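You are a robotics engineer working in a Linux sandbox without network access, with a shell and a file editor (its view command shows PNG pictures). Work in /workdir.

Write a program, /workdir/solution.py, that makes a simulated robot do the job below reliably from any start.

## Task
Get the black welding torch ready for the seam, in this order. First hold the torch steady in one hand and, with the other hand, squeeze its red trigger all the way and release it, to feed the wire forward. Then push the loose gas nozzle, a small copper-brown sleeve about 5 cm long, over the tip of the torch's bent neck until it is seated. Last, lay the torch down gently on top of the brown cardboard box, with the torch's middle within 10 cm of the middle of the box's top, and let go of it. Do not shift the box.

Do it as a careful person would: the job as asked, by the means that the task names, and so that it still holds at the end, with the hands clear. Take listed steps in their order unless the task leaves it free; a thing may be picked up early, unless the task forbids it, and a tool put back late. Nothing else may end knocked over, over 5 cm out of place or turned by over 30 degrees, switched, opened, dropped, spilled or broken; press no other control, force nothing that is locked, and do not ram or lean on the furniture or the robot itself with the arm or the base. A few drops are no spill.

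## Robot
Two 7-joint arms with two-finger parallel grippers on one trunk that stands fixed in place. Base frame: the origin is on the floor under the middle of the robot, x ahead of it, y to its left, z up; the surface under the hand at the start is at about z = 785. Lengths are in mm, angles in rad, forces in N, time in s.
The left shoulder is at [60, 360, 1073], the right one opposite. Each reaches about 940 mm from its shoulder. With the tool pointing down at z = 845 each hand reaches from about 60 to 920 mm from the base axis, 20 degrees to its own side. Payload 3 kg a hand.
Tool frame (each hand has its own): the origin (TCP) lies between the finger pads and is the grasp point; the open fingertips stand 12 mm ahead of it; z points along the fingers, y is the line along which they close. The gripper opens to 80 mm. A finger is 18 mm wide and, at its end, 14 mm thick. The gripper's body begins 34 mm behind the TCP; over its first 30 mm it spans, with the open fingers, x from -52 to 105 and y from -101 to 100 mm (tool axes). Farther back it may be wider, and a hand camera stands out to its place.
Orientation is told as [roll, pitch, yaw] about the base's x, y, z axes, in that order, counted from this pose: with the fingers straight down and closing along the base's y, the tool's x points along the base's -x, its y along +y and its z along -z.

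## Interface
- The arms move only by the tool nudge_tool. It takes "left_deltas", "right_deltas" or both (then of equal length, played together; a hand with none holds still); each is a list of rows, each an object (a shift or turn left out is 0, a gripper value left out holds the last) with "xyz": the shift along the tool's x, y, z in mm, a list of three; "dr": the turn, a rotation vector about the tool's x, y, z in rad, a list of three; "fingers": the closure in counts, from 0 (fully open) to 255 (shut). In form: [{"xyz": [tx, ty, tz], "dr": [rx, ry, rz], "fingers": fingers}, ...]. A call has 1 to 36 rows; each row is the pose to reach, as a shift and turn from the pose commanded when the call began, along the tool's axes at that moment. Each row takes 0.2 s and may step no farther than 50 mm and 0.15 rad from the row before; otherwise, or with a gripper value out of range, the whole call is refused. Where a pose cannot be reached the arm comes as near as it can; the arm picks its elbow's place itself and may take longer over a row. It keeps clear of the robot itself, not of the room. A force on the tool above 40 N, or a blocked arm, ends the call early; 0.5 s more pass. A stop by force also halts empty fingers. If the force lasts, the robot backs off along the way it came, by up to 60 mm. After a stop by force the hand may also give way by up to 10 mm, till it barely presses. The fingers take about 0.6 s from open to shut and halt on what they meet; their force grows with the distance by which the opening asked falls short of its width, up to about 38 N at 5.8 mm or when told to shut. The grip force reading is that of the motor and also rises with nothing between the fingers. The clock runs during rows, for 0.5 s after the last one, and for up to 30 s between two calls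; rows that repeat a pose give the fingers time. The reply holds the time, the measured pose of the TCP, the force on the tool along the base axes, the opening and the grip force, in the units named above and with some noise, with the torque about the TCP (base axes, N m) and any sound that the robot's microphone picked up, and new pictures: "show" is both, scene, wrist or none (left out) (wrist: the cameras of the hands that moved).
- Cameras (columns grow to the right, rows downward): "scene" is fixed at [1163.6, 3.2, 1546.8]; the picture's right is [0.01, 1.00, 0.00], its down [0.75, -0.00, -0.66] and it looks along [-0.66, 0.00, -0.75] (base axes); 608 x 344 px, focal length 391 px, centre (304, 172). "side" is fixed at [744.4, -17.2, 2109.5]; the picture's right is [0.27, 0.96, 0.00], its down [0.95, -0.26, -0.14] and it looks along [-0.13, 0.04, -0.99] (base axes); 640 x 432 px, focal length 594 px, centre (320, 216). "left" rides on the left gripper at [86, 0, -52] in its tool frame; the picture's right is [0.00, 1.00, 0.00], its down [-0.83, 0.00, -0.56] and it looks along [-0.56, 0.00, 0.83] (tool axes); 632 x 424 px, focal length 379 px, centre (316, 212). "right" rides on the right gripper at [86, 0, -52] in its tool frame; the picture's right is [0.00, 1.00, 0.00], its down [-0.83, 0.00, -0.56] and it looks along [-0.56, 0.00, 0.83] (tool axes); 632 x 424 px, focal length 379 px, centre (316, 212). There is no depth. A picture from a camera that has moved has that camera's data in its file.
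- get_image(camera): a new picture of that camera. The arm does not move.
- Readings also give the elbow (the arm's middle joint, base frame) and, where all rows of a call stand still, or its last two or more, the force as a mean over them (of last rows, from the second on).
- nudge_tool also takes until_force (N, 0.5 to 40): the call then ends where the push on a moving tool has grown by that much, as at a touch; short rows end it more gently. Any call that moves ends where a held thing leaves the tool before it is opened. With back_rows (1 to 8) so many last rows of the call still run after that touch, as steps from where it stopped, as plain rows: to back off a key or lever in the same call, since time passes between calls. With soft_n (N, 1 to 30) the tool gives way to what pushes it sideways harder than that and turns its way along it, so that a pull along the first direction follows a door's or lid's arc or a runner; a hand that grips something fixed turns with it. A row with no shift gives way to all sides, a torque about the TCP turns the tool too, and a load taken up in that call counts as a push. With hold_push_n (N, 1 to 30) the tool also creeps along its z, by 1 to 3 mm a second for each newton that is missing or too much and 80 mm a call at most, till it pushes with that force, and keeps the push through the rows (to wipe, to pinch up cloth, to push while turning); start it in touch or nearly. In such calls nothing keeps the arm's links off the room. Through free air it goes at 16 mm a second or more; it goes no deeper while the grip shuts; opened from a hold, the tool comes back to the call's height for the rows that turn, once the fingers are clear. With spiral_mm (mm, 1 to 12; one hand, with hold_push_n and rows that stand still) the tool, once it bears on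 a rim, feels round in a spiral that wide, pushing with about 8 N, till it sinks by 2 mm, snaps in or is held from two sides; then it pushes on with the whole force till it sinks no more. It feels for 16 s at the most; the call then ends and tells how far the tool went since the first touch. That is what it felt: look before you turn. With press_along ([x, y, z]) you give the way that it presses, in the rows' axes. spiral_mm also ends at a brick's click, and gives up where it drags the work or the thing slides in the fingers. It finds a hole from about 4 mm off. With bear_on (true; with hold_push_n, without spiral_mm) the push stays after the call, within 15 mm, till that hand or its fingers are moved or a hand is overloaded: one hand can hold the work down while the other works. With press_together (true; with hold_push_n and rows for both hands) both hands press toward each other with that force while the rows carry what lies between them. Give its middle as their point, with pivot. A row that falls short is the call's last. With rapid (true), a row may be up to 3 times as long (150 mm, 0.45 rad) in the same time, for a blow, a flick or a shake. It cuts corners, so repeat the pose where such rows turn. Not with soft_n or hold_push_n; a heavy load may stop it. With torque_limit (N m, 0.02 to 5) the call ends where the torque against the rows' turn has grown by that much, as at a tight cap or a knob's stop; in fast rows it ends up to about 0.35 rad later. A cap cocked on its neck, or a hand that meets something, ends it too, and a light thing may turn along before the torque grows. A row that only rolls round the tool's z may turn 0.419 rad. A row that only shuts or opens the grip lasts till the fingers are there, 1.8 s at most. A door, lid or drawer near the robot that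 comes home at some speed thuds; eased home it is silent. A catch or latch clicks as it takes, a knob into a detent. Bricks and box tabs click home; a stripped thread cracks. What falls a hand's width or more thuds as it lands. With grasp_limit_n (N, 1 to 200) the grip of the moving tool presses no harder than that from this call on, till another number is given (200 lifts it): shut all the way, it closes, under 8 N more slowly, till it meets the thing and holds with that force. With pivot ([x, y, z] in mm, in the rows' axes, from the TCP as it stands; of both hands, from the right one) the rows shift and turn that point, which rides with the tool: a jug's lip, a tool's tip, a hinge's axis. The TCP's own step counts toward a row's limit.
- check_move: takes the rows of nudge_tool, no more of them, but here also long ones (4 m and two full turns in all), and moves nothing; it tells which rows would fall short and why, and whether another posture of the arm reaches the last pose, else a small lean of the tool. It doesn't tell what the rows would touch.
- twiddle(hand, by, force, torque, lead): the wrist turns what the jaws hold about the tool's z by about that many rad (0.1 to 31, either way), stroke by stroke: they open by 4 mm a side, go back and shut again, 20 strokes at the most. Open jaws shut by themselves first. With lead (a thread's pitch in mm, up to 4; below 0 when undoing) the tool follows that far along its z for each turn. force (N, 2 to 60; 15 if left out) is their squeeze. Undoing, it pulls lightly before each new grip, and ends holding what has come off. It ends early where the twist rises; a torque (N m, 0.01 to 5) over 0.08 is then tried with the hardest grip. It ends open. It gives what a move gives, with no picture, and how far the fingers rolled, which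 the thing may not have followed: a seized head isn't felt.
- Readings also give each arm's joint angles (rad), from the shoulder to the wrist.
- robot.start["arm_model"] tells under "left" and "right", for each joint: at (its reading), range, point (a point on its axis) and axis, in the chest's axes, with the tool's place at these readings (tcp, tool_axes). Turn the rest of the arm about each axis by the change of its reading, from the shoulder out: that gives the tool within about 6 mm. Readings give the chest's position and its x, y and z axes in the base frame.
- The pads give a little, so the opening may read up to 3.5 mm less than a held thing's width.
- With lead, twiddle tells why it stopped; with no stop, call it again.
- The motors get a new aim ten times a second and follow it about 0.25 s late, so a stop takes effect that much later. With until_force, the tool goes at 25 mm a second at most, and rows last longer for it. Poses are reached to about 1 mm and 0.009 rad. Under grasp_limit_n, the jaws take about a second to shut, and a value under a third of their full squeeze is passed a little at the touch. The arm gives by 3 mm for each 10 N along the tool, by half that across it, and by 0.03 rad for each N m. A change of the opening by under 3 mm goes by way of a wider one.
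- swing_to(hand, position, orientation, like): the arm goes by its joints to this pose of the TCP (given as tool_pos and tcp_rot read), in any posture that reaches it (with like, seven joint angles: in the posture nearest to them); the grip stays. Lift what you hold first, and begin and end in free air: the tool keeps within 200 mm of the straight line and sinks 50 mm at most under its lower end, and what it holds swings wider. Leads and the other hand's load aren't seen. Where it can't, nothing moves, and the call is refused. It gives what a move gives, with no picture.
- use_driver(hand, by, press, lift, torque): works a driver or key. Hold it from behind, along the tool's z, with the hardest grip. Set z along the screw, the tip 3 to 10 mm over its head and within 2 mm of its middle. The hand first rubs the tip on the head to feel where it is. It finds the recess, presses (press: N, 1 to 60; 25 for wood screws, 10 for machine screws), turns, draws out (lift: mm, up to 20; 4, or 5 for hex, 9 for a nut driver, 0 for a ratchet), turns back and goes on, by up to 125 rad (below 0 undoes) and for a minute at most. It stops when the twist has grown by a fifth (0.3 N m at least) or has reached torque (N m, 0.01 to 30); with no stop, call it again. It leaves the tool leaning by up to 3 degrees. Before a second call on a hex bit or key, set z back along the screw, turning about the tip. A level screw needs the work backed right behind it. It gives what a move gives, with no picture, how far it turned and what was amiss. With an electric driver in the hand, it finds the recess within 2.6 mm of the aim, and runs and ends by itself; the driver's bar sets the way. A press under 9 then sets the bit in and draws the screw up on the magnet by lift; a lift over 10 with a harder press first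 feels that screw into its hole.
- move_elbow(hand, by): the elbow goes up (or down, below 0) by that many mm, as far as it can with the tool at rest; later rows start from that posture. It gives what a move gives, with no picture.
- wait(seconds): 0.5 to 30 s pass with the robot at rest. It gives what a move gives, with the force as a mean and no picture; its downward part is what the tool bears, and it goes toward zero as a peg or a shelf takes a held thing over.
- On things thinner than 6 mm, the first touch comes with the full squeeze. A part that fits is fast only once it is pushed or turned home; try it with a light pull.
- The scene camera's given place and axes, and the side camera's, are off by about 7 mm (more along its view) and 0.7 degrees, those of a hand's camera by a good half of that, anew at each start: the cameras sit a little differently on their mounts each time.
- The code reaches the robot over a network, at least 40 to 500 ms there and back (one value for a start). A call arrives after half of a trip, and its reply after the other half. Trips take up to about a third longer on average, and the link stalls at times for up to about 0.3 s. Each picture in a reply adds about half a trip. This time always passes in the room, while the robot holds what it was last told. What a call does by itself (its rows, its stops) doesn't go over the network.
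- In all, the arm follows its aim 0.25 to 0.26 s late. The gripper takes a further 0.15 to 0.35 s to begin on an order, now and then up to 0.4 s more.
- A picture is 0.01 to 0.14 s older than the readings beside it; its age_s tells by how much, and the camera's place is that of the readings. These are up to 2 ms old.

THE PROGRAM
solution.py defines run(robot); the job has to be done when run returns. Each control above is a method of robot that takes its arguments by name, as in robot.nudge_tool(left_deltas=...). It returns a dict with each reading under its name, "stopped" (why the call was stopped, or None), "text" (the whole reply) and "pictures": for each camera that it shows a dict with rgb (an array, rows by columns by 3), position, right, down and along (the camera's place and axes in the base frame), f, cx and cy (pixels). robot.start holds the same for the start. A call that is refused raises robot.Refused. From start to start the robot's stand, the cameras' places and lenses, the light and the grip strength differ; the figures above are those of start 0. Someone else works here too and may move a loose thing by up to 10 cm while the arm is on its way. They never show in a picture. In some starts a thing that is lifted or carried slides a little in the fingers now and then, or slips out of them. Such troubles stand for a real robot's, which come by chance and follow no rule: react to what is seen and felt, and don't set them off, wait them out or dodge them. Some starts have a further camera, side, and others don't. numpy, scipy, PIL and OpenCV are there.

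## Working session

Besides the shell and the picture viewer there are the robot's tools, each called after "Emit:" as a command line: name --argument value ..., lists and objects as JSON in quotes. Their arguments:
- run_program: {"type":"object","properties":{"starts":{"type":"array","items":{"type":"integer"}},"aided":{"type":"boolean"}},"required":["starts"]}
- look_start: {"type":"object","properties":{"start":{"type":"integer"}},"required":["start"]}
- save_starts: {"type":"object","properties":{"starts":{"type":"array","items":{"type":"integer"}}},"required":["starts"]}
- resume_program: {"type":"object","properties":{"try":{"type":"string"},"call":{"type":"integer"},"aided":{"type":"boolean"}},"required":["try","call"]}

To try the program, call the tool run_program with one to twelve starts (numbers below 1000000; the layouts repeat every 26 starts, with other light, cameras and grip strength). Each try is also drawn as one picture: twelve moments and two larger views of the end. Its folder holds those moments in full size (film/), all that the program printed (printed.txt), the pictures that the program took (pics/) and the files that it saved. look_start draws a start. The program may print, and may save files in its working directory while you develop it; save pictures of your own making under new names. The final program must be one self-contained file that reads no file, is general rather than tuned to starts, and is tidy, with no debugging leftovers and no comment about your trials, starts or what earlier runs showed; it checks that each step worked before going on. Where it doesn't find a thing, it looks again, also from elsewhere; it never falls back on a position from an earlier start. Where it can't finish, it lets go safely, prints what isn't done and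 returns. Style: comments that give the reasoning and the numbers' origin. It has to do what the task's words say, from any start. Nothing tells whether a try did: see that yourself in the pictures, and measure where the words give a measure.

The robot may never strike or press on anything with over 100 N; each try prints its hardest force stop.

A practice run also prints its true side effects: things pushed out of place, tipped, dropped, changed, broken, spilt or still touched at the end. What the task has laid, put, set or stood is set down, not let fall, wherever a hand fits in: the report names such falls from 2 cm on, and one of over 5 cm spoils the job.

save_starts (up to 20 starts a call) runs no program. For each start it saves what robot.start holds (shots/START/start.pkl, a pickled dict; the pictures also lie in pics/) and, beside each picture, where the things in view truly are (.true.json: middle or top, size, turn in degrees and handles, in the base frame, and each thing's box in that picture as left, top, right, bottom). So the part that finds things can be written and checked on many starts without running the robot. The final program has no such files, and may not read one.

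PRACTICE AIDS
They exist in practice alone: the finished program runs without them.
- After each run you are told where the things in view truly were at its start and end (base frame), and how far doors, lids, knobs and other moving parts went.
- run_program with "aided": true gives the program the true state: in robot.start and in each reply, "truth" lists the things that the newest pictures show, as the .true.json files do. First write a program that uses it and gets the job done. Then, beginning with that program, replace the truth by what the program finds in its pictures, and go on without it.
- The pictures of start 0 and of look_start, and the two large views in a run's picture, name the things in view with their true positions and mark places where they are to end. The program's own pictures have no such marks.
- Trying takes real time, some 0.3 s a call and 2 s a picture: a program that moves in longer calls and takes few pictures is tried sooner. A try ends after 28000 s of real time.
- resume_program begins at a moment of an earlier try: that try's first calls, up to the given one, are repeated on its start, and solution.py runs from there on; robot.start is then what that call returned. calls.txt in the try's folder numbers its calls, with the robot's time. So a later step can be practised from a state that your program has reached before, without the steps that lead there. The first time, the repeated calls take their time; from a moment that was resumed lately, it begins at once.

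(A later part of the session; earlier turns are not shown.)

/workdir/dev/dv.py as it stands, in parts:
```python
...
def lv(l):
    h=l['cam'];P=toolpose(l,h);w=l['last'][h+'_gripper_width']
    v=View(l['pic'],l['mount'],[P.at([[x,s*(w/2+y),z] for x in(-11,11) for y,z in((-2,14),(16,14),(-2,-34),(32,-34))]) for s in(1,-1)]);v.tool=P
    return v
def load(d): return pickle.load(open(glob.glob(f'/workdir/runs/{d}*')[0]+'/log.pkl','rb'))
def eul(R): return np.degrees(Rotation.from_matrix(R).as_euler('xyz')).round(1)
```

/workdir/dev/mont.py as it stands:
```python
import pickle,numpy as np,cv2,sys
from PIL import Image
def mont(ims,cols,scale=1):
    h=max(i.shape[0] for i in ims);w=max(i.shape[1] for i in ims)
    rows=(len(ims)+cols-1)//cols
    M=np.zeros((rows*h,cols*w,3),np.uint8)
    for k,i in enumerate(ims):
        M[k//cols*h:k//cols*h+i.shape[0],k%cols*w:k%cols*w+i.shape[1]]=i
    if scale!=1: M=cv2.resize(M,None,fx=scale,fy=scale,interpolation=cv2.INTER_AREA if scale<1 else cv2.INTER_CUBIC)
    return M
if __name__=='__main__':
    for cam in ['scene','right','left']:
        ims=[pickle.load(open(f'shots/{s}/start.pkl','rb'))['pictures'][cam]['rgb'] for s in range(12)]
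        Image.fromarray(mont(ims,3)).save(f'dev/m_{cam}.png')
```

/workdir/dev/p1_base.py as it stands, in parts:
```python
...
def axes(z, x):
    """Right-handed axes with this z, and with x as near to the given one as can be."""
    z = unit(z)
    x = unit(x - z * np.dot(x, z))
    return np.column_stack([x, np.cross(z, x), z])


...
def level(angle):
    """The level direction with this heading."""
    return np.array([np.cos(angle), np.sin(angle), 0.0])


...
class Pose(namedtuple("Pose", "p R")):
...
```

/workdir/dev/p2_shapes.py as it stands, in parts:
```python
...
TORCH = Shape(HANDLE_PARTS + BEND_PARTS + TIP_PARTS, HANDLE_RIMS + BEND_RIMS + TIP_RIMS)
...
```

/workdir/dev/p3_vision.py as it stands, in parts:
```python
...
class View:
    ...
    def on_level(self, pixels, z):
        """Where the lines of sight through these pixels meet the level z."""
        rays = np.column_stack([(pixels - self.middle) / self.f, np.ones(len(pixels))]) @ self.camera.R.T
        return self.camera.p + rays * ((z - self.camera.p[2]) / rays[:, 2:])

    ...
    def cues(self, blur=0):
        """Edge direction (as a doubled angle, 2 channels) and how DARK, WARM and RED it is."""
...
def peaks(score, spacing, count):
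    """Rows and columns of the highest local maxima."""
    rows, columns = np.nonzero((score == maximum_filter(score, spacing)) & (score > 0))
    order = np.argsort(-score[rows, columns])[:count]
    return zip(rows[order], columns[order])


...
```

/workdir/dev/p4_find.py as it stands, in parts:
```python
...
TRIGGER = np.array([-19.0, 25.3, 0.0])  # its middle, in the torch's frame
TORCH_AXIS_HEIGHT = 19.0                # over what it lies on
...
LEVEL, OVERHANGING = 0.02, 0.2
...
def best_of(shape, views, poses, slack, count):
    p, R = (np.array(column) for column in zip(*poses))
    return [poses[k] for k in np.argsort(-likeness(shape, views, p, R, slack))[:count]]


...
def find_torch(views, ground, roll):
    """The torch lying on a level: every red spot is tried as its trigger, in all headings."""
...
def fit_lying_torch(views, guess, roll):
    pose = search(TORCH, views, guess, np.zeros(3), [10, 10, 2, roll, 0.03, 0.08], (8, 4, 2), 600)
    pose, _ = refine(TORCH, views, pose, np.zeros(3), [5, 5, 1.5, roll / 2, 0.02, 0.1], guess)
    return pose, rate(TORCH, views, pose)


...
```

```bash
cd /workdir; sed -n 331,645p dev/p6_*.py
```

```text
    def lay_out(self):
        up, was, options = face(self.torch), self.torch.at(BALANCE * X), []
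        for angle in TIP_HEADING - up * BEND + np.radians([0, 5, 10, 20] if up > 0 else [0, -15, -30]):
            for x in self.edge + np.arange(100, 141, 5):
                for y in was[1] + np.arange(-200, 201, 20):
                    torch = lying_torch(BALANCE * X, np.array([x, y, self.table + TORCH_AXIS_HEIGHT]), angle, up)
                    # The farther the tip is from the table's edge, the safer a nozzle that slips.
                    options.append((abs(y - was[1]) - 2 * torch.at(tip_line(TIP_END))[0], torch))
        for _, goal in sorted(options, key=lambda option: option[0]):
            if self.room(goal.at(TORCH.centre), (NOZZLE, self.nozzle)) > 45 and self.workable(goal, 10):
                say('work pose', goal.at(BALANCE * X), eul(goal.R))
                held, _ = self.carry_torch(self.take_torch(), goal)
                self.set_torch_down(held, goal)
                return
        raise Trouble("there is no room to lay the torch")

    # ---- first step: the trigger

    def feed_wire(self):
        left, right = self.left, self.right
        goal = flat(self.torch, BALANCE * X)
        held = self.take_torch(HOLD_AT, APART)
        right.go((goal * held.inverse()).shifted(55 * Z), step=8)
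        held, _ = self.measure_held_torch(held)
        torch = right.pose * held
        R = axes(-face(torch) * torch.R[:, 2], torch.R[:, 0]) @ turn(-APART * Y)
        for at in range(-32, -16, 2):  # as far from the trigger's hinge as the other hand allows
            grasp = Pose(torch.at([at, 6, 3 * face(torch)]), R)  # midway across handle and trigger
            if cdist(grasp.at(HAND_BODY), right.pose.at(HAND_BODY)).min() > 7:
                break
        else:
            raise Trouble("the right hand is too near the trigger")
        clear = grasp.shifted(-70 * R[:, 2] + 20 * torch.R[:, 0])
        left.go(clear, step=25, within=3)
        left.go(grasp, step=6, within=2, until_force=6)
        # The wire runs at 40 mm a second, so the squeeze and its release go in one call.
        left.heard = ""
        left.play([{"fingers": fingers} for fingers in (SHUT, SHUT, OPEN, OPEN)])
        say('squeeze', at, left.heard)
        left.go(clear, step=20)
        if "click" not in left.heard:
            raise Trouble("the trigger did not click at its stop")
        self.wire_fed = True
        held, _ = self.carry_torch(held, goal)
        self.set_torch_down(held, goal)

    # ---- second step: the nozzle

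    def carry(self, goal):
        """Takes the nozzle to a place over the goal, as low as the torch and the carton allow.

        Should it slip out, it then has little way to fall and to roll.
        """
        left = self.left
        start, (pose_at, _) = left.pose, left.way(goal)
        way = [pose_at(share) for share in np.linspace(0, 1, 15)]
        for height in self.table + np.arange(50, 160, 10):
            poses = [Pose(np.append(pose.p[:2], height), pose.R) for pose in way]
            if all(self.room(pose.at(HAND_BODY), (TORCH, self.torch)) > 10 and  # the nozzle reaches 36 mm from the TCP
                   self.room(pose.p[None], (TORCH, self.torch)) > 40 for pose in poses):
                break
        if abs(height - start.p[2]) > 5:
            left.go(poses[0], step=10)
        self.nozzle = Pose(np.append(poses[7].p[:2], self.table), DOWN)  # where to look for it first
        left.go(poses[-1], step=15, swing=0.08)

    def nozzle_grasps(self):
        """Grasps that let the hand later push the nozzle on level, close over the table.

        The fingers slant to the nozzle's axis, with the camera on the mouth's side: by 30
        degrees if it stands; by 57 if it lies, which is all that the table allows.
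        """
        at, mouth = self.nozzle.at(NOZZLE_GRIP * Z), self.nozzle.R[:, 2]
        if standing(self.nozzle):
            return [Pose(at, tool_axes(yaw, np.radians(-30))) for yaw in np.radians([30, 0, -30, 60, -60, -90, -120])]
        return [Pose(np.append(at[:2], max(at[2], self.table + 16.5)), tool_axes(heading(-mouth), np.radians(33)))]

    def take_nozzle(self, grasp, opening, widths):
        left, was = self.left, self.nozzle
        left.go(grasp.shifted(140 * Z), fingers=closure(max(opening, 60)))
        view = left.look(grasp.shifted(-60 * grasp.R[:, 2]), step=20)
        spread = [3, 3, 0.3, 0.003, 0.003, 0.003] if standing(was) else [0.3, 3, 3, 0.05, 0.005, 0.001]
        pose, sure = refine(NOZZLE, [view], was, NOZZLE_MIDDLE, spread)
        say('nozzle check', pose.p - was.p, sure, left.reading('joint angles'))
        if sure < 0.55:  # someone may have moved it meanwhile
            raise Trouble("the nozzle is no longer where it was")
        self.nozzle = pose
        self.take(left, grasp.shifted(pose.at(NOZZLE_GRIP * Z) - was.at(NOZZLE_GRIP * Z)), opening, widths, "nozzle")

    def free_nozzle(self):
        """Takes a nozzle that is too near the carton or the torch any way it can, and puts it in the open."""
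        left, nozzle, options = self.left, self.nozzle, []
        middle, things = nozzle.at(NOZZLE_MIDDLE), [(TORCH, self.torch)]
        for yaw in heading(nozzle.R[:, 2]) + np.radians(np.arange(0, 360, 15)):
            for pitch, roll in np.radians([(0, 0), (20, 0), (33, 0), (-20, 0), (0, 15), (0, -15), (20, 15), (20, -15)]):
                R = tool_axes(yaw, pitch, roll)
                slant = abs(R[:, 1] @ nozzle.R[:, 2])
                if 0.55 < slant < 0.96:
                    continue
                opening = 66 if slant > 0.9 else 26 + 24 * slant  # end to end, or across
                fingers = finger_points(opening)
                grasp = Pose(middle, R)
                grasp = grasp.shifted(max(self.table + 2.5 - grasp.at(fingers)[:, 2].min(), 0) * Z)
                room = self.room(grasp.at(np.vstack([HAND_BODY, fingers])), *things)
                options.append((min(room, 8) - abs(pitch) - 4 * abs(roll) - 3 * slant - abs(wrap(yaw)) / 4, room, grasp, opening))
        _, room, grasp, opening = max(options, key=lambda option: option[0])
        say('free nozzle', grasp.p, eul(grasp.R @ DOWN), room, opening)
        if room < 0:
            raise Trouble("there is no room for the hand at the nozzle")
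        self.take_nozzle(grasp, opening, (48, 56) if opening > 60 else (13, 21))
        spots = [np.array([self.edge + x, middle[1] + y, middle[2]]) for x in (140, 170) for y in range(-100, 301, 20)]
        spot = max(spots, key=lambda spot: min(self.room(spot[None], *things), 130) - np.linalg.norm(spot - middle) / 10)
        place = left.pose.shifted(spot - middle)
        self.carry(place)
        self.touch_down(left, place)
        self.nozzle = nozzle.shifted(spot - middle)
        self.release(left)

    def fetch_nozzle(self):
        """Picks up the nozzle and brings it level before the tip.  Returns its pose in the tool's frame."""
        left, hanging = self.left, self.mouth < np.inf
        for _ in range(2):
            if not hanging:
                self.seek_nozzle()
            grasps = self.nozzle_grasps()
            rooms = [self.room(grasp.at(np.vstack([HAND_BODY, finger_points(36)])), (TORCH, self.torch)) for grasp in grasps]
            say('nozzle rooms', np.round(rooms))
            if max(rooms) > 2 or hanging:
                break
            self.free_nozzle()
        else:
            raise Trouble("there is no room for the hand at the nozzle")
        self.take_nozzle(grasps[np.argmax(np.minimum(rooms, 15))], 36, (14.5, 20))
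        # The fingers centre the nozzle and lay its axis along their pads.
        held = left.pose.inverse() * self.nozzle
        mouth = unit(held.R[:, 2] * [1, 0, 1])
        held = Pose(held.at(NOZZLE_GRIP * Z) * [1, 0, 1] - NOZZLE_GRIP * mouth, axes(mouth, X))
        if hanging:
            left.go(left.pose.shifted((WAITING - self.mouth) * self.torch.R @ TIP_AXIS), step=5)
            left.taken_at, self.mouth = left.pose, np.inf
        self.approach_tip(held)
        return held

    def beside_tip(self, torch, held, s):
        """50 mm off the tip's axis, on the side away from the table's edge."""
        pose = on_tip(torch, held, s)
        return pose.shifted(50 * np.sign(pose.R[0, 1]) * pose.R[:, 1] + 5 * Z)

    def approach_tip(self, held):
        """Tilts the hand first and turns it last; the direct way would flip the wrist into a joint's end."""
        left, goal = self.left, self.beside_tip(self.raised(self.torch), held, WAITING)
        yaw, lean = yaw_and_lean(goal.R)
        if standing(left.pose * held):
            self.carry(Pose(left.pose.p, tool_axes(left.yaw)))
        self.carry(Pose(goal.p, turn((yaw - 1.05) * Z) @ turn(lean) @ DOWN))
        self.carry(goal)
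        say('waiting', left.reading('joint angles'))

    def raised(self, torch):
        """The torch tilted about its handle's rear till the left hand clears the table with the nozzle."""
        rear, ahead = torch.at([-125 * X, tip_line(150)])
        along = level(heading(torch.R[:, 0]))
        return torch.turned((self.table + 48 - ahead[2]) / np.dot(ahead - rear, along) * np.cross(along, Z), rear)

    def measure_held_nozzle(self, held, view):
        """It can slide and tilt between the pads."""
        left, pivot = self.left, NOZZLE_GRIP * Z
        guess = left.pose * held
        pose = search(NOZZLE, [view], guess, pivot, [1.5, 0.2, 4, 0.005, 0.07, 0.001], (2, 1), 600)
        pose, sure = refine(NOZZLE, [view], pose, pivot, [1, 0.3, 4, 0.01, 0.04, 0.001], guess)
        say('held nozzle', guess.local(pose.at(53 * Z)) - 53 * Z, eul(guess.R.T @ pose.R), sure, left.width)
        if sure < 0.5 or left.width < 15:
            raise Trouble("the nozzle does not sit in the fingers as it was taken")
        return left.pose.inverse() * pose

    def measure_tip(self, neck, held):
        """Raises the tip, and looks at it from the side and from straight ahead.

        Returns the torch's pose in the right tool's frame and the nozzle's in the left one's.
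        """
        left, right = self.left, self.right
        for _ in range(3):
            right.go(self.raised(right.pose * neck) * neck.inverse(), step=6, swing=0.04, within=3)
            guess, grip = right.pose * neck, neck.inverse().p
            views = [left.look(pose, step=15) for pose in (self.beside_tip(guess, held, WAITING), on_tip(guess, held, WAITING))]
            held = self.measure_held_nozzle(held, views[-1])
            pose = search(TIP, views, guess, grip, [3, 2, 2, 0.12, 0.03, 0.03], (8, 4, 2))  # it may roll in the fingers
            pose, sure = refine(TIP, views, pose, grip, [4, 3, 3, 0.15, 0.04, 0.04], guess)
            say('tip', pose.at(tip_line(70)) - guess.at(tip_line(70)), eul(guess.R.T @ pose.R), sure, pose.at(tip_line(150)))
            neck = right.pose.inverse() * pose
            if sure > 0.6 and pose.at(tip_line(150))[2] > self.table + 38:
                return neck, held
        raise Trouble("the torch's tip is not to be seen at rest")

    def push(self, torch, held, force):
        """Pushes the nozzle toward the collar, then eases off.  Returns whether it snapped home.

        It rubs with 18 N and has to pass a bead at 24 N.  The two arms give by about 0.9 mm
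        for each newton, so the hand aims that much beyond the collar.
        """
        left, out = self.left, torch.R @ TIP_AXIS
        left.heard = ""
        left.move(on_tip(torch, held, COLLAR - 0.9 * force), step=2.5, until_force=force)
        load = left.force() @ out
        say('push', load, mouth_at(torch, left.pose * held), left.heard)
        left.move(left.pose.shifted(0.9 * load * out), step=4)
        return "snap" in left.heard

    def slide_on(self, neck, held):
        """Over the tip and the holder's shoulder, with a light touch, and then home."""
        left, right = self.left, self.right
        for _ in range(3):
            neck, held = self.measure_tip(neck, held)
            torch = right.pose * neck
            if on_tip(torch, held, COLLAR).at(HAND_BODY)[:, 2].min() < self.table + 3:
                raise Trouble("the nozzle has tilted too far in the fingers")
            left.go(on_tip(torch, held, TIP_END + 8), step=5, within=1)
            place, left.taken_at, self.nozzle_offered = left.taken_at, None, True
            stopped = left.move(on_tip(torch, held, HOLDER_END - 8), step=2.5, until_force=10)
            say('entered', mouth_at(torch, left.pose * held), stopped)
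            if left.width < 10:
                raise Trouble("the nozzle slipped out of the fingers")
            if not stopped or mouth_at(torch, left.pose * held) < HOLDER_END - 6:
                snapped = self.push(torch, held, 27)
                left.grip(closure(40))
                return neck, snapped
            left.go(on_tip(torch, held, WAITING), step=5)
            left.taken_at = place
        raise Trouble("the nozzle does not go over the tip")

    def fit_nozzle(self):
        left, right = self.left, self.right
        right.park()
        stuck = self.mouth < HOLDER_END - 2  # then it holds by itself, and only needs pressing home
        held = before_fingertips(np.radians(30)) if stuck else self.fetch_nozzle()
        if stuck:
            left.go(Pose(left.pose.p, tool_axes(TIP_HEADING - 1.05, 1.0)))
            self.approach_tip(held)
        slant = np.arctan2(held.R[0, 2], held.R[2, 2])
        neck = self.take_torch(85 if slant < 0.8 else 70)  # a steeper left hand needs more room
        if stuck:
            right.go(self.raised(right.pose * neck) * neck.inverse(), step=6, swing=0.04, within=3)
            snapped = False
        else:
            neck, snapped = self.slide_on(neck, held)
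        # A weak grip lets the nozzle slide before the bead is passed; the fingertips then press on its end.
        pressing = before_fingertips(slant)
        for force in (32, 38, None):
            torch = right.pose * neck
            behind = on_tip(torch, pressing, min(self.mouth, HOLDER_END) + 12)
            views = [left.look(pose, step=10, fingers=closure(40)) for pose in (behind, behind.shifted(40 * Z))]
            self.see_mouth(views, torch)
            if snapped or self.mouth > HOLDER_END - 2 or not force:
                break
            torch = torch.shifted(self.nozzle.p - nozzle_on(torch, self.mouth).p)
            left.go(on_tip(torch, pressing, self.mouth + 8), step=8, within=1.5, fingers=closure(4))  # the wire passes between
            snapped = self.push(torch, pressing, force)
        left.go(left.pose.shifted(110 * Z), step=30)
        left.park()
        self.touch_down(right, right.taken_at)
        self.release(right)
        if self.mouth > SEATED:
            raise Trouble("the nozzle is not seated")

    # ---- third step: onto the carton

    def on_carton(self):
        """The task allows the torch's middle 100 mm from the top's; 20 are kept in hand."""
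        middle = self.carton.local(self.torch.at(TORCH_MIDDLE))
        say('middle on the carton', middle)
        return np.linalg.norm(middle[:2]) < 80 and abs(middle[2] - TORCH_AXIS_HEIGHT) < 15

    def lay_on_carton(self):
        self.left.park()
        held = self.take_torch()
        for _ in range(3):
            goal = lying_torch(OVER_MIDDLE, self.carton.p + TORCH_AXIS_HEIGHT * Z, CARTON_HEADING, face(self.torch))
            held, views = self.carry_torch(held, goal)
            carton, sure = find_carton(views, self.table)  # someone may have moved it meanwhile
            say('carton again', carton.p - self.carton.p, sure)
            if sure < 0.5 or np.linalg.norm(carton.p - self.carton.p) < 20:
                self.set_torch_down(held, goal)
                self.right.park()
                return
            self.carton = carton
            self.left.park()
        raise Trouble("the carton does not stay in its place")


def run(robot):
    job = Job(robot)
    patience = 14  # a slip or a missed grasp is worth many tries, a search of the whole bench only two
    try:
        while patience > 0:
            try:
                step = job.next_step()
                say('STEP', step and step.__name__)
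                if step is None:
                    job.park()
                    print("The wire is fed, the nozzle is seated and the torch lies on the box.")
                    return
                patience -= 0.25
                step()
            except (Trouble, robot.Refused) as trouble:
                print(f"Trying again: {trouble}"[:140])
                say('TROUBLE', trouble)
                patience -= 6 if isinstance(trouble, Lost) else 0.75
                job.let_go()
    except (Trouble, robot.Refused) as trouble:
        print(f"Cannot go on: {trouble}")
    print("Not done:", job.not_done())
```

```bash
cd /workdir; cat dev/hook.py dev/dv.py dev/sm.sh dev/tr.sh dev/mk.sh dev/show.py dev/sub.py; ls runs | tail -20; nproc; free -g
```

```text
# ======== development only ========
import pickle as _pk, sys as _sys, time as _time
np.set_printoptions(precision=2, suppress=True, linewidth=170)
LOG = []
_out = open('trace.txt', 'w')
def say(*a):
    print('  #', *[round(x, 2) if isinstance(x, float) else x for x in a], file=_out, flush=True)
def eul(R): return np.degrees(Rotation.from_matrix(R).as_euler('xyz')).round(1)
def _where():
    f = _sys._getframe(2); names = []
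    while f and f.f_code.co_name != 'run':
        if f.f_code.co_name not in ('move', 'go', 'play', '_play', '_look', 'look', '<listcomp>'): names.append(f.f_code.co_name)
        f = f.f_back
    return '<'.join(names[:2])
_play0, _look0 = Hand.play, Hand.look
NCALL = [0]
def _play(self, rows, **o):
    st = _play0(self, rows, **o); NCALL[0] += 1; r = self.readings
    print('%3d %5.1f %s %-22s n%-2d' % (NCALL[0], r['time_s'], self.name[0], _where(), len(rows)), self.pose.p.round(1), np.degrees(self.reading('tcp_rot')).round().astype(int), 'F', self.reading('force'), 'T', self.reading('ft_torque'), 'w', self.width, self.reading('grip_force'), 'pic' if 'show' in o else '', st or '',
        {k: x for k, x in r.items() if 'sound' in k and x} or '', [l for l in r['text'].split('\n') if 'sound' in l or 'heard' in l or 'spiral' in l or 'short' in l] or '', file=_out, flush=True)
    return st
def _look(self, *a, **k):
    v = _look0(self, *a, **k)
    LOG.append(dict(tag='%d %s' % (NCALL[0], _where()), cam=self.name, pic=v.picture, mount=self.mount, last={k: x for k, x in self.readings.items() if k != 'pictures'}))
    for t in self.readings.get('truth', []):
        if t['name'] == 'torch trigger' and 'measure' in _where(): say('      truth w', t['axis'], 'pivot', t['pivot'], 'now', t['now'])
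    return v
Hand.play, Hand.look = _play, _look
_run0 = run
def run(robot):
    try: _run0(robot)
    finally: _pk.dump(LOG, open('log.pkl', 'wb'))
import sys,pickle,glob,time
sys.path.insert(0,'/workdir/dev')
from mont import mont
from PIL import Image
for f in sorted(glob.glob('/workdir/dev/p[0-9]_*.py')): exec(compile(open(f).read(),f,'exec'))
np.set_printoptions(precision=3,suppress=True,linewidth=170)
def rpy2R(r): return Rotation.from_euler('xyz',r).as_matrix()@DOWN
def toolpose(l,h): return Pose(np.array(l['last'][h+'_tool_pos']),rpy2R(l['last'][h+'_tcp_rot']))
def fingers_(pose,w):
    out=[]
    for s in (1,-1):
        out.append(pose.at([[x,s*y,z] for x in(-14,14) for y in (w/2-4,w/2+19) for z in (17,-14)]+[[x,s*y,-34] for x in (-15,15) for y in (w/2,w/2+32)]))
    return out
def mkview(l,mount=np.zeros(6)):
    h=l['cam']
    return View(l['pic'],mount,fingers_(toolpose(l,h),l['last'][h+'_gripper_width']) if h in('left','right') else ())
def overlay(view,items,scale=1,crop=None):
    im=view.picture['rgb'].copy(); im[view.clear==0]//=2
    im=cv2.resize(im,None,fx=scale,fy=scale,interpolation=cv2.INTER_CUBIC); allp=[]
    for shape,pose in items:
        _,px,n,sh=(a[0] for a in project_outline(shape,view,pose.p[None],pose.R[None]))
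        for q in px[sh]: cv2.circle(im,tuple((((q+.5)*scale-.5)*16).round().astype(int).tolist()),10 if scale<2 else 14,(0,255,0),-1,cv2.LINE_AA,4)
        allp+=list(px[sh])
    if crop and allp:
        c=(np.min(allp,0)+np.max(allp,0))/2*scale
        im=cv2.getRectSubPix(im,crop,tuple(c.round()))
    return im
def save(ims,cols,scale=1): Image.fromarray(mont(ims,cols,scale)).save('/workdir/dev/v.png')

def lv(l):
    h=l['cam'];P=toolpose(l,h);w=l['last'][h+'_gripper_width']
    v=View(l['pic'],l['mount'],[P.at([[x,s*(w/2+y),z] for x in(-11,11) for y,z in((-2,14),(16,14),(-2,-34),(32,-34))]) for s in(1,-1)]);v.tool=P
    return v
def load(d): return pickle.load(open(glob.glob(f'/workdir/runs/{d}*')[0]+'/log.pkl','rb'))
def eul(R): return np.degrees(Rotation.from_matrix(R).as_euler('xyz')).round(1)
#!/bin/bash
# sm.sh run-prefix [pattern]: the notes of each try
for d in /workdir/runs/$1*; do echo "== $(basename $d)"; grep -a "#" $d/trace.txt | grep -av "truth w" | grep -aE "${2:-TROUBLE|STEP}" | sed -e 's/  */ /g' -e 's/^ # //' -e 's/\[ /[/g' -e 's/, /,/g'| cut -c1-${3:-130} | tr '\n' ';' ; echo; done
#!/bin/bash
# tr.sh run from to : trace without the picture calls
f=$(ls -d /workdir/runs/$1*|head -1)/trace.txt
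awk -v a=${2:-0} -v b=${3:-9999} '$1 ~ /^[0-9]+$/ {n=$1} n>=a && n<=b' $f | grep -av " pic  *$" | sed -e 's/  */ /g' -e 's/, /,/g' -e 's/\[ /[/g' | cut -c1-${4:-190}
#!/bin/bash
# usage: mk.sh [experiment file]; builds solution.py with the development hook
cd /workdir; cat dev/p[0-9]_*.py $1 dev/hook.py > solution.py; python3 -c "import ast;ast.parse(open('solution.py').read())"
import sys,pickle,numpy as np
sys.path.insert(0,'/workdir/dev')
from mont import mont
from PIL import Image
import cv2
L=pickle.load(open(sys.argv[1]+'/log.pkl','rb'))
idx=[int(a) for a in sys.argv[3].split(',')] if len(sys.argv)>3 else range(len(L))
ims=[]
for i in idx:
    im=L[i]['pic']['rgb'].copy(); cv2.putText(im,f"{i} {L[i]['tag']}",(5,16),0,.55,(255,255,0),1,cv2.LINE_AA); ims.append(im)
Image.fromarray(mont(ims,int(sys.argv[2]),float(sys.argv[4]) if len(sys.argv)>4 else 1)).save('/workdir/dev/v.png')
def sub(p,*pairs):
    p='/workdir/dev/'+p; s=open(p).read()
    for a,b in pairs:
        assert s.count(a)==1,(s.count(a),a)
        s=s.replace(a,b)
    open(p,'w').write(s)
015_start0
016_start0
017_start201
018_start201
019_start202
019_start203
020_start202
020_start203
021_start203
022_start0
022_start202
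022_start203
023_start0
023_start202
024_start301
024_start302
024_start303
024_start304
024_start305
024_start306
2
               total        used        free      shared  buff/cache   available
Mem:               3           0           3           0           0           3
Swap:              0           0           0
```

```bash
cd /workdir; dev/sm.sh 024 "seek torch|check" 110 | cut -c1-1500; cat > dev/t4.py <<'EOF'
exec(open('/workdir/dev/dv.py').read())
def say(*a): pass
def find_torch2(views, ground, roll):
    poses = []
    for view in views:
        red = view.cues(2)[..., 4] * view.clear
        spots = np.array([(u, v) for v, u in peaks(red - 0.2, 25, 5)], float).reshape(-1, 2)
        for spot in view.on_level(spots, ground + TORCH_AXIS_HEIGHT):
            for yaw in np.radians(np.arange(0, 360, 8)):
                for up in (1, -1):
                    R = axes(up*Z, level(yaw))
                    poses += [Pose(spot - R @ (TRIGGER + slide * X), R) for slide in (-15, 0, 15)]
    if not poses:
        return None, 0.0
    fits = [fit_lying_torch(views, pose, roll) for pose in best_of(TORCH, views, poses, 8, 3)]
    return max(fits, key=lambda fit: fit[1])
for s in sys.argv[1:]:
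    L=load(s)
    idx=[i for i,l in enumerate(L) if 'two_views' in l['tag'] and l['cam']=='right']
    print(s)
    for i in idx[::2]:
        vs=[lv(L[i]),lv(L[i+1])]
        a=find_torch(vs,785,LEVEL); b=find_torch2(vs,785,LEVEL)
        print(i,L[i]['tag'], *[(f[0].p.round(1).tolist(),eul(f[0].R).tolist(),round(f[1],2)) if f[0] else None for f in (a,b)])
EOF
time python3 dev/t4.py 024_start301 024_start303
```

```text
== 024_start301
seek torch [559.96 -105.76 803.69] [2.1 0.3 130.4] 0.62;check [-1.48 0.24 0.02] [0. -0.1 0.1] 0.53 room 6.73 [0.887,0.267,-0.52,2.307,0.466,0.438,-2.288];seek torch [600.59 -93.27 802.73] [-8.7 1.3 80.6] 0.75;check [-1.02 0.06 0.19] [0. -0. -0.5] 0.64 room 39.7 [1.075,0.316,-0.852,2.283,0.763,0.695,-1.756];seek torch [588.72 -93.67 804.2 ] [-86.7 -0.3 80.1] 0.74;check [-0.39 0.47 -2.23] [-0. 2.4 4.1] 0.55 room 8.74 [1.183,0.384,-0.82,2.183,0.429,0.742,-1.316];seek torch [585.18 -94.31 802.95] [-1.3 1.4 83.2] 0.8;nozzle check [0.56 -0.09 -0.05] 0.91 [0.232,0.302,0.175,2.29,-1.173,0.504,1.953];check [-0.11 -0.25 -0.22] [-0. 0.5 -0.1] 0.61 room 6.86 [0.656,0.394,-0.033,2.037,-0.267,0.588,-0.611];seek torch [575.7 -93.92 804.31] [-89.2 0.2 79.7] 0.72;check [1.14 -1.6 -1.16] [-0. 1.4 3.4] 0.55 room 21.47 [0.654,0.237,-0.272,2.243,0.106,0.675,-1.087];seek torch [583.01 -95.93 803.42] [-13. 1.6 83. ] 0.75;check [0.79 0.38 0.35] [0.1 -0.5 -0.7] 0.65 room 10.39 [0.393,0.255,-0.016,2.199,-0.026,0.696,-1.054];seek torch [764.8 -31.04 874.08] [-23.7 -0.1 87.1] 0.69;
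== 024_start302
seek torch [559.58 -56.3 804.28] [1. 0.2 130.2] 0.62;check [-0.46 -0.82 -0.06] [0. -0.1 0.3] 0.55 room 7.23 [0.892,0.298,-0.45,2.251,0.41,0.445,-2.159];seek torch [599.95 -44.1 802.77] [-2.1 1.4 80.2] 0.77;check [0.25 -0.13 0.05] [-0. 0.9 -0.6] 0.7 room 41.22 [1.056,0.311,-0.733,2.258,0.717,0.651,-1.623];seek torch [599.73 -44.43 802.91] [-0.8 1.7 81.9] 0.76;nozzle check [0.34 0.18 -0.01] 0.96 [0.356,0.26,-0.068,2.358,-1.199,0.387,1.92];check [0.16 -0.35 -0.16] [-0. 0.5 -0.3] 0.61 room 5.5 [0.564,0.501,0.129,1.866,-0.424,0.672,-0.443];seek torch [589.44 -43.8 804.07] [-83.9 -0.1 79.2] 0.71;check [-0.77 0.43 -1.68] [-0.1 2.8 1.5] 0.53 room 9.14 [0.494,0.305,-0.04,2.136,0.03,0.696,-0.955];seek torch [587.17 -44.03 804.35] [-80.3 -1.2 79.7] 0.72;check [-1.19 -4.13 -2.98] [-0. 2.2 6.2] 0.45 room 10.85 [0.592,0.291,-0.143,2.164,0.094,0.679,-1.005];seek torch [581.16 -46.19 804.37] [-13.6 0.2 83.4] 0.73;check [-2.21 -1.43 -0.39] [-0. 0.2 -1.2] 0.65 room 13.12 [0.421,0.29,0.03,2.142,-0.01,0.717,-0.998];seek torch [762.16 3.8 874.15] [-23. -0.1 87.2] 0.65;
== 024_start303
seek torch [610.24 -106.58 804.1 ] [1.5 0.6 130.2] 0.63;check [-0.85 -0.27 -0.23] [0. -0.2 0.4] 0.53 room 7.24 [0.707,0.361,-0.389,2.14,0.414,0.497,-2.264];seek torch [627.36 -96.02 803.26] [-3.2 1.2 80.8] 0.79;check [-0.28 -0.01 0.15] [-0.1 1.2 -0.4] 0.69 room 49.87 [0.942,0.365,-0.749,2.19,0.745,0.73,-1.749];seek torch [613.01 -96.12 804.58] [-79.6 -1. 79.9] 0.73;check [-0.28 -1.63 -1.28] [-0. 2.3 4.2] 0.39 room 35.09 [1.105,0.428,-0.778,2.112,0.461,0.764,-1.353];seek torch [614.8 -98.28 803.44] [-83.1 0.5 79.8] 0.74;check [0.7 -2.26 -1.58] [-0.1 2.8 2.7] 0.51 room 33.0 [0.154,0.323,0.201,2.115,-0.108,0.709,-0.969];seek torch [617.72 -96.58 802.91] [-2.5 1.3 84.5] 0.79;nozzle check [0.07 -0.03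 -0.04] 0.96 [0.468,0.393,-0.257,2.234,-1.215,0.031,1.457];check [-0.34 0.47 -0.3 ] [-0.1 0.8 -0.8] 0.66 room 10.99 [0.387,0.567,0.194,1.724,-0.161,0.881,-0.813];seek torch [605.2 -103.75 805.46] [-90.6 -1. 80.8] 0.7;seek torch [608.03 -100.83 804.29] [-68.2 -0.3 81. ] 0.71;check [2.97 -0.49 0.88] [0.1 -0.6 -10.3] 0.38 room 38.53 [0.524,0.305,-0.18,2.14,0.087,0.698,-1.129];seek torch [605.27 -103.46 805.72] [-89.9 -0.8 80.8] 0.69;check [0.73 -1.44 -0.75] [0. 2.1 5.5] 0.55 room 41.64 [0.206,0.291,0.134,2.154,-0.042,0.698,-1.037];seek torch [606.86 -97.33 803.9 ] [-84.3 0.9 80.9] 0.72;check [0.56 -1.68 -1.59] [-0.1 2.4 2.1] 0.53 room 40.09 [0.305,0.304,0.054,2.126,-0.042,0.719,-1.023];seek torch [611.46 -97.5 803.11] [-13.2 1.3 85.3] 0.73;check [-1.07 0.19 0.12] [0.1 -0.3 -0.4] 0.64 room
== 024_start304
seek torch [559.86 -157.25 804.46] [0.8 0.5 130.2] 0.65;check [-1.16 -1.13 -0.3 ] [0. -0. 0.3] 0.53 room 7.73 [0.922,0.236,-0.644,2.356,0.494,0.445,-2.398];seek torch [594.29 -148.47 803.31] [-9. 1. 82.1] 0.76;check [-1.43 -0.2 -0.09] [-0. 0.4 -0.7] 0.64 room 42.33 [2.098,-0.396,-2.016,2.367,-0.216,0.56,-1.211];seek torch [591.37 -149.44 803.11] [-1.7 1.6 83.7] 0.78;nozzle check [0.68 0.61 -0.01] 0.93 [1.026,0.391,-0.534,2.255,-0.745,0.384,1.745];check [-0.18 -0.24 -0.17] [-0. 0.6 -0.5] 0.62 room 8.94 [0.298,0.333,0.239,2.155,-0.501,0.529,-0.529];seek torch [583.33 -150.1 804.28] [-84.7 1.5 79.9] 0.72;check [0.95 -2.75 -1.89] [-0.1 2. 3.4] 0.56 room 14.17 [0.241,0.204,0.045,2.278,-0.051,0.668,-1.072];seek torch [584.33 -151.65 802.87] [-13.7 1.6 84.9] 0.76;check [0.1 -0.16 0.21] [-0.1 0.9 -0.2] 0.66 room 8.77 [0.291,0.222,-0.01,2.246,-0.044,0.684,-1.164];seek torch [766.24 -99.26 874.58] [-10.4 -0.1 84.1] 0.72;
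== 024_start305
seek torch [559.86 -106.67 804.44] [0.7 0.2 130.1] 0.64;check [-0.9 -0.86 -0.02] [0. -0.1 0.4] 0.55 room 7.03 [0.927,0.271,-0.56,2.307,0.49,0.438,-2.307];seek torch [580.74 -96.33 804.38] [-82.8 0.1 79.8] 0.73;check [-0.57 0.06 -2.12] [-0.1 2.6 4.2] 0.56 room 17.53 [1.312,0.408,-0.944,2.208,0.487,0.749,-1.353];seek torch [577.85 -94.91 804.31] [-82.6 0.2 80.3] 0.72;check [-0.54 0.57 -1.45] [-0.2 2.5 3.3] 0.55 room 19.75 [0.157,0.246,0.222,2.229,-0.096,0.677,-0.951];seek torch [581.54 -94.04 802.93] [-0.2 1.8 84.6] 0.78;check [0.36 -0.01 0.25] [-0.1 1. -0.4] 0.72 room 37.25 [0.007,0.182,0.218,2.346,0.34,0.571,-1.536];seek torch [578.85 -96.78 802.64] [-1.6 2.1 85.6] 0.75;nozzle check [0.2 -0.05 -0.04] 0.98 [0.351,0.293,-0.115,2.337,-1.504,0.093,1.731];check [-2.09 0.36 -0.02] [0. -0.2 -0.5] 0.63 room 5.04 [0.461,0.438,0.154,1.939,-0.202,0.744,-0.749];seek torch [570.14 -98.68 803.84] [-85. -2.8 84.2] 0.7;check [-0.17 0.24 -2.46] [-0. 2.8 3.9] 0.51 room 23.83 [0.469,0.222,-0.105,2.276,0.113,0.632,-1.196];seek torch [574.86 -98.36 803.14] [-2.4 1.3 86.2] 0.74;check [-1.55 0.13 -0.09] [0.1 0.4 -0.6] 0.69 room 17.43 [0.579,0.251,-0.211,2.218,0.051,0.686,-1.166];seek torch [767.07 -45.93 873.72] [-11.3 -0.4 85.2] 0.7;
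== 024_start306
seek torch [559.34 -56.95 804.79] [1. 0.2 130.3] 0.66;check [-1.26 -0.87 -0.17] [0. -0. 0.3] 0.57 room 7.42 [0.874,0.293,-0.438,2.251,0.407,0.45,-2.157];seek torch [599.99 -44.58 802.63] [-8.6 1.5 80.8] 0.76;check [-0.81 -0.2 0.14] [0.1 -0.1 -0.5] 0.63 room 40.23 [1.042,0.318,-0.728,2.251,0.724,0.661,-1.642];seek torch [590.1 -48.3 805.22] [-86.6 -0.9 79.5] 0.74;check [-0.04 0.25 -1.77] [0. 2.5 3.8] 0.55 room 8.04 [1.168,0.403,-0.742,2.121,0.412,0.752,-1.229];seek torch [595.44 -46.43 803.14] [-0.1 2. 82.8] 0.81;nozzle check [-0.16 -0.28 -0.03] 0.93 [0.291,0.258,-0.002,2.358,-1.208,0.398,1.92];check [0.15 -0.38 -0.1 ] [0. 0.4 -0.1] 0.62 room 6.05 [0.565,0.497,0.136,1.868,-0.438,0.679,-0.442];seek torch [586.49 -46.78 804.88] [-85.8 1.2 79.5] 0.7;check [1.06 -2.22 -1.64] [-0. 2.4 3.4] 0.56 room 11.19 [0.508,0.3,-0.051,2.129,-0.007,0.733,-0.922];seek torch [585.46 -48. 803.33] [2.1 1.9 85. ] 0.77;check [-0.84 -0.22 0.09] [-0. 0.6 -0.3] 0.68 room 7.18 [0.627,0.323,-0.178,2.096,0.042,0.747,-1.056];seek torch [763.29 0.87 873.76] [-10.5 -0.3 87. ] 0.69;
024_start301
8 21 two_views<seek ([556.5, -101.2, 804.1], [-5.4, 0.3, 130.5], 0.44) ([563.9, -109.8, 803.3], [-0.0, -0.0, 130.4], 0.45)
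10 25 two_views<seek ([559.8, -106.2, 804.5], [2.2, 0.6, 130.2], 0.63) ([559.6, -106.2, 804.7], [0.1, 0.2, 130.2], 0.64)
15 46 two_views<seek ([601.5, -92.8, 802.4], [-0.1, 1.0, 80.8], 0.67) ([600.3, -93.1, 802.6], [-0.1, 1.8, 79.9], 0.67)
17 50 two_views<seek ([600.3, -93.6, 803.2], [-8.5, 1.4, 80.5], 0.75) ([600.3, -93.4, 803.7], [-0.2, 2.1, 80.4], 0.76)
24 80 two_views<seek ([599.1, -94.7, 802.4], [0.6, 1.3, 82.3], 0.66) ([598.1, -94.6, 802.5], [-0.1, 1.9, 81.7], 0.66)
26 84 two_views<seek ([587.8, -94.6, 804.7], [-88.3, -0.2, 80.0], 0.74) ([598.4, -95.1, 803.3], [-0.0, 2.0, 82.2], 0.76)
29 102 two_views<seek ([585.8, -93.9, 802.2], [-0.7, 1.4, 83.0], 0.65) ([585.8, -93.9, 802.2], [-0.0, 1.5, 83.1], 0.65)
31 106 two_views<seek ([585.0, -94.6, 803.6], [-0.8, 1.6, 83.2], 0.79) ([585.0, -94.6, 803.7], [-0.1, 1.9, 83.1], 0.79)
41 154 two_views<seek ([585.2, -95.0, 802.2], [-1.9, 1.2, 82.2], 0.61) ([586.0, -94.6, 802.2], [0.0, 1.2, 82.7], 0.63)
43 158 two_views<seek ([576.1, -94.5, 804.1], [-84.0, 0.8, 79.7], 0.71) ([585.2, -95.3, 803.3], [0.1, 1.4, 82.6], 0.72)
48 178 two_views<seek ([583.7, -95.2, 802.4], [0.9, 1.4, 83.1], 0.62) ([583.8, -95.1, 802.3], [0.0, 1.2, 83.1], 0.62)
50 182 two_views<seek ([575.9, -95.8, 804.4], [-75.2, 0.7, 80.9], 0.71) ([582.9, -95.6, 803.5], [0.2, 1.4, 83.0], 0.76)
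57 210 two_views<seek ([848.5, -26.6, 804.3], [-4.3, -0.4, 80.3], 0.42) ([848.7, -43.6, 804.3], [0.1, -0.5, 78.8], 0.43)
59 214 two_views<seek ([795.8, 4.7, 803.2], [-110.2, -1.3, 87.4], 0.43) ([796.5, 4.8, 804.5], [0.0, -0.6, 84.1], 0.41)
024_start303
8 21 two_views<seek ([610.6, -106.7, 804.3], [0.3, -0.1, 130.5], 0.48) ([612.3, -108.8, 804.0], [0.0, -0.0, 130.5], 0.48)
10 25 two_views<seek ([610.1, -106.7, 804.5], [1.3, 0.6, 130.2], 0.63) ([610.1, -106.7, 804.6], [0.1, 0.5, 130.2], 0.63)
15 46 two_views<seek ([628.7, -95.3, 802.0], [-2.3, 1.1, 81.1], 0.66) ([628.1, -95.8, 802.4], [-0.1, 1.8, 80.7], 0.66)
17 50 two_views<seek ([627.2, -96.0, 803.8], [-2.9, 1.5, 80.8], 0.78) ([627.2, -96.4, 803.8], [-0.3, 2.0, 80.7], 0.76)
24 80 two_views<seek ([624.5, -98.2, 802.5], [-1.7, 1.7, 82.9], 0.64) ([624.4, -98.0, 802.2], [-0.2, 1.9, 82.9], 0.64)
26 84 two_views<seek ([623.3, -98.8, 803.7], [-2.1, 1.3, 83.0], 0.78) ([623.4, -99.0, 803.8], [-0.2, 2.0, 82.8], 0.77)
29 94 two_views<seek ([623.7, -98.0, 802.0], [-5.0, 1.4, 82.3], 0.62) ([624.4, -98.0, 802.0], [-0.2, 1.7, 83.0], 0.64)
31 98 two_views<seek ([623.3, -98.6, 803.5], [-2.4, 1.6, 82.9], 0.78) ([623.3, -99.2, 803.8], [-0.2, 2.0, 82.8], 0.77)
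34 112 two_views<seek ([618.4, -97.1, 802.4], [-1.4, 1.4, 84.5], 0.63) ([618.4, -97.1, 802.3], [-0.1, 1.6, 84.4], 0.63)
36 116 two_views<seek ([617.6, -96.6, 803.3], [-2.4, 1.5, 84.5], 0.79) ([617.6, -97.4, 803.6], [-0.3, 1.9, 84.3], 0.78)
46 166 two_views<seek ([617.6, -96.9, 802.4], [-0.1, 1.6, 84.1], 0.61) ([617.7, -96.9, 802.3], [-0.1, 1.4, 84.2], 0.61)
48 170 two_views<seek ([607.8, -98.0, 804.1], [-84.8, 1.8, 80.9], 0.71) ([616.3, -97.9, 803.8], [0.2, 1.5, 83.9], 0.73)
52 183 two_views<seek ([618.0, -97.0, 802.4], [-1.5, 0.8, 84.5], 0.6) ([617.8, -97.2, 802.3], [-0.1, 1.1, 84.3], 0.61)
54 187 two_views<seek ([607.5, -98.5, 804.9], [-69.2, 0.2, 81.0], 0.72) ([616.7, -97.7, 803.3], [0.2, 1.5, 83.9], 0.73)
59 206 two_views<seek ([617.8, -97.2, 802.4], [-0.0, 1.5, 84.0], 0.61) ([617.8, -97.2, 802.3], [-0.1, 1.4, 84.1], 0.61)
61 210 two_views<seek ([609.3, -97.2, 804.6], [-74.9, 0.7, 81.2], 0.71) ([616.7, -98.2, 803.6], [0.2, 1.5, 83.9], 0.73)
66 230 two_views<seek ([616.5, -97.3, 801.8], [-49.4, 0.7, 84.6], 0.58) ([616.7, -97.4, 802.3], [-0.1, 1.5, 84.2], 0.59)
68 234 two_views<seek ([606.7, -97.3, 804.2], [-84.4, 0.9, 81.0], 0.72) ([615.7, -98.4, 803.4], [0.2, 1.5, 84.2], 0.74)
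73 257 two_views<seek ([612.1, -97.0, 801.9], [-47.5, 0.8, 85.3], 0.57) ([612.3, -97.1, 802.5], [-0.1, 1.3, 85.4], 0.58)
75 261 two_views<seek ([611.3, -97.8, 803.5], [-13.0, 1.4, 85.3], 0.73) ([611.3, -97.1, 803.3], [0.1, 1.6, 85.1], 0.75)
80 287 two_views<seek ([610.3, -96.8, 801.7], [-50.6, 1.0, 86.5], 0.56) ([610.4, -97.0, 802.3], [-0.1, 1.7, 86.5], 0.58)
82 291 two_views<seek ([610.0, -98.1, 803.0], [-14.6, 1.5, 86.7], 0.73) ([609.8, -97.9, 803.3], [-0.0, 1.6, 86.7], 0.71)
87 317 two_views<seek ([608.9, -99.4, 802.6], [-0.6, 1.4, 87.7], 0.56) ([608.9, -99.5, 802.6], [-0.0, 1.5, 87.7], 0.56)
89 321 two_views<seek ([598.4, -99.7, 804.4], [-88.6, -0.6, 85.7], 0.71) ([608.1, -99.5, 803.4], [-0.0, 1.6, 87.8], 0.7)
94 341 two_views<seek ([606.3, -99.3, 801.9], [-50.1, 1.4, 87.9], 0.54) ([606.7, -99.2, 802.0], [-0.1, 1.8, 88.1], 0.55)
96 345 two_views<seek ([606.1, -99.9, 803.3], [-15.0, 1.6, 88.5], 0.73) ([606.0, -99.9, 803.4], [-0.1, 1.6, 88.4], 0.72)
101 371 two_views<seek ([606.5, -100.0, 802.3], [-51.2, 1.4, 88.8], 0.54) ([607.0, -100.2, 802.4], [-0.0, 1.6, 89.1], 0.55)
103 375 two_views<seek ([596.7, -104.4, 804.0], [-74.7, 0.1, 86.1], 0.71) ([606.2, -100.3, 803.2], [-0.1, 1.7, 89.4], 0.68)
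108 396 two_views<seek ([603.3, -100.5, 802.5], [-61.2, 2.0, 90.3], 0.52) ([602.8, -99.6, 802.3], [-0.0, 1.7, 89.9], 0.53)
110 400 two_views<seek ([592.9, -101.2, 805.2], [-83.2, -0.5, 88.2], 0.7) ([602.1, -99.7, 803.4], [-0.1, 1.7, 90.3], 0.7)
115 419 two_views<seek ([602.4, -99.4, 802.7], [-65.4, 1.8, 89.8], 0.52) ([602.8, -99.9, 802.6], [-0.0, 1.6, 90.1], 0.52)
117 423 two_views<seek ([594.1, -101.4, 804.9], [-72.7, 1.0, 87.7], 0.72) ([602.1, -99.7, 803.4], [-0.1, 1.6, 90.4], 0.7)
real	1m45.812s
user	1m41.615s
sys	0m4.004s
```

```bash
cd /workdir; dev/sm.sh 024_start303 "TROUBLE|STEP|on tip|push|entered|tip " 100; echo; dev/sm.sh 024 "on tip|push|entered" 80; cat runs/024_start303/printed.txt | head -40; cat dev/kin.py | head -40
```

```text
== 024_start303
STEP survey;STEP lay_out;STEP feed_wire;STEP lay_out;TROUBLE the torch is no longer where it was;STEP lay_out;TROUBLE the right hand met something on its way to the torch;STEP fit_nozzle;tip [3.7 -1.36 -4.63] [-2. 0.8 -0.4] 0.71 [529.35 133.59 823.75];entered 68.19 None;push 30.33 28.87 snap;on tip 47.23 48.78 score 6.27 0.91;TROUBLE the nozzle is not seated;on tip 40.89 40.99 score 1.57 0.24;STEP lay_out;TROUBLE there is no room to lay the torch;on tip 82.33 82.49 score 3.65 0.23;STEP lay_out;TROUBLE the torch is no longer where it was;on tip 41.66 41.62 score 1.62 0.26;STEP lay_out;TROUBLE stopped in row 8 (right hand): the force on the tool changed by as much as was asked; the co;on tip 46.66 46.6 score 1.53 0.34;STEP lay_out;TROUBLE the right hand met something on its way to the torch;on tip 43.92 44.95 score 7.61 0.78;STEP lay_on_carton;TROUBLE the right hand does not reach [817. -109. 918.];on tip 44.23 45.05 score 7.78 0.68;STEP lay_on_carton;TROUBLE the right hand does not reach [817. -109. 918.];on tip 41.83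 42.31 score 1.69 0.28;STEP lay_out;TROUBLE stopped in row 8 (right hand): the force on the tool changed by as much as was asked; the co;on tip 43.23 44.81 score 6.98 0.58;STEP lay_on_carton;TROUBLE the right hand does not reach [818. -109. 918.];on tip 48.83 49.31 score 1.78 0.33;STEP lay_out;TROUBLE stopped in row 2 (right hand): the force on the tool changed by as much as was asked; the co;on tip 80.83 81.11 score 3.95 0.53;STEP lay_out;TROUBLE the torch is no longer where it was;on tip 83.74 83.31 score 3.56 0.33;STEP lay_out;TROUBLE the torch is no longer where it was;

== 024_start301
entered 65.39 None;push 22.34 28.98 snap;on tip 42.19 43.89 score 6.74 0.79;on tip 65.74 65.45 score 1.07 0.2;on tip 43.67 44.83 score 6.98 0.71;
== 024_start302
entered 67.1 None;push 23.97 27.4 snap;on tip 44.6 44.0 score 6.49 0.66;on tip 52.66 52.55 score 1.91 0.23;on tip 54.89 54.77 score 1.57 0.4;on tip 42.75 43.63 score 6.18 0.68;
== 024_start303
entered 68.19 None;push 30.33 28.87 snap;on tip 47.23 48.78 score 6.27 0.91;on tip 40.89 40.99 score 1.57 0.24;on tip 82.33 82.49 score 3.65 0.23;on tip 41.66 41.62 score 1.62 0.26;on tip 46.66 46.6 score 1.53 0.34;on tip 43.92 44.95 score 7.61 0.78;on tip 44.23 45.05 score 7.78 0.68;on tip 41.83 42.31 score 1.69 0.28;on tip 43.23 44.81 score 6.98 0.58;on tip 48.83 49.31 score 1.78 0.33;on tip 80.83 81.11 score 3.95 0.53;on tip 83.74 83.31 score 3.56 0.33;
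== 024_start304
entered 65.75 None;push 19.63 26.3 snap;on tip 41.45 40.16 score 6.13 0.84;on tip 39.95 39.56 score 1.4 0.39;on tip 43.94 45.0 score 7.39 0.64;
== 024_start305
entered 66.52 None;push 30.55 29.13 snap;on tip 43.09 45.41 score 5.93 0.85;on tip 40.8 40.43 score 1.04 0.24;on tip 44.19 44.5 score 6.73 0.96;
== 024_start306
entered 65.36 None;push 22.24 28.82 snap;on tip 41.05 41.51 score 7.23 0.86;on tip 49.7 49.9 score 1.45 0.27;on tip 45.04 44.94 score 6.72 0.96;
Trying again: the torch is no longer where it was
Trying again: the right hand met something on its way to the torch
Trying again: the nozzle is not seated
Trying again: there is no room to lay the torch
Trying again: the torch is no longer where it was
Trying again: stopped in row 8 (right hand): the force on the tool changed by as much as was asked; the commanded pose now lies on the row's
Trying again: the right hand met something on its way to the torch
Trying again: the right hand does not reach [ 817. -109.  918.]
Trying again: the right hand does not reach [ 817. -109.  918.]
Trying again: stopped in row 8 (right hand): the force on the tool changed by as much as was asked; the commanded pose now lies on the row's
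Trying again: the right hand does not reach [ 818. -109.  918.]
Trying again: stopped in row 2 (right hand): the force on the tool changed by as much as was asked; the commanded pose now lies on the row's
Trying again: the torch is no longer where it was
Trying again: the torch is no longer where it was
Not done: seating the nozzle, laying the torch on the box
import pickle,numpy as np
exec(open('/workdir/dev/lib0.py').read())
from scipy.optimize import least_squares
S=pickle.load(open('/workdir/shots/0/start.pkl','rb'))
CH=np.array([0,0,1073.])
def fk(h,q,all=False):
    m=S['arm_model'][h];R=np.eye(3);t=np.zeros(3);pts=[]
    for a,p,q0,qi in zip(m['axis'],m['point'],m['at'],q):
        pts.append(R@p+t+CH)
        Q=rv(unit(a)*(qi-q0)); t=t+R@(np.array(p)-Q@p); R=R@Q
    out=R@m['tcp']+t+CH, R@np.array(m['tool_axes']).T
    return out+(pts,) if all else out
def ik(h,p,R,q0=None,w=.3):
    m=S['arm_model'][h];lo,hi=np.array(m['range']).T
    q0=np.array(m['at'] if q0 is None else q0); mid=(lo+hi)/2
    def res(q):
        a,B=fk(h,q); return np.r_[a-p,300*Rot.from_matrix(B.T@R).as_rotvec(),w*(q-q0),3*((q-mid)/(hi-lo)*2)**5]
    r=least_squares(res,np.clip(q0,lo+1e-3,hi-1e-3),bounds=(lo,hi))
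    return r.x,np.linalg.norm(r.fun[:6]),np.minimum(r.x-lo,hi-r.x).min()
def track(h,poses,q=None,n=8):
    q=np.array(S['arm_model'][h]['at']) if q is None else q
    for p,R in poses:
        a,A=fk(h,q);w=Rot.from_matrix(A.T@R).as_rotvec();worst=0
        for k in range(1,n+1):
            q,e,m=ik(h,a+(np.array(p)-a)*k/n,A@rv(w*k/n),q,3);worst=max(worst,e)
        pts=fk(h,q,True)[2]
        print(h,np.round(p),q.round(2),'err %.1f margin %.2f'%(worst,m),'elbow',pts[3].round(),'wrist',pts[4].round())
    return q
def frame(z,x):
    z=unit(z);x=unit(np.asarray(x,float)-z*np.dot(x,z));return np.c_[x,np.cross(z,x),z]
def az(a,e=0): a,e=np.radians([a,e]); return np.array([np.cos(a)*np.cos(e),np.sin(a)*np.cos(e),np.sin(e)])
```

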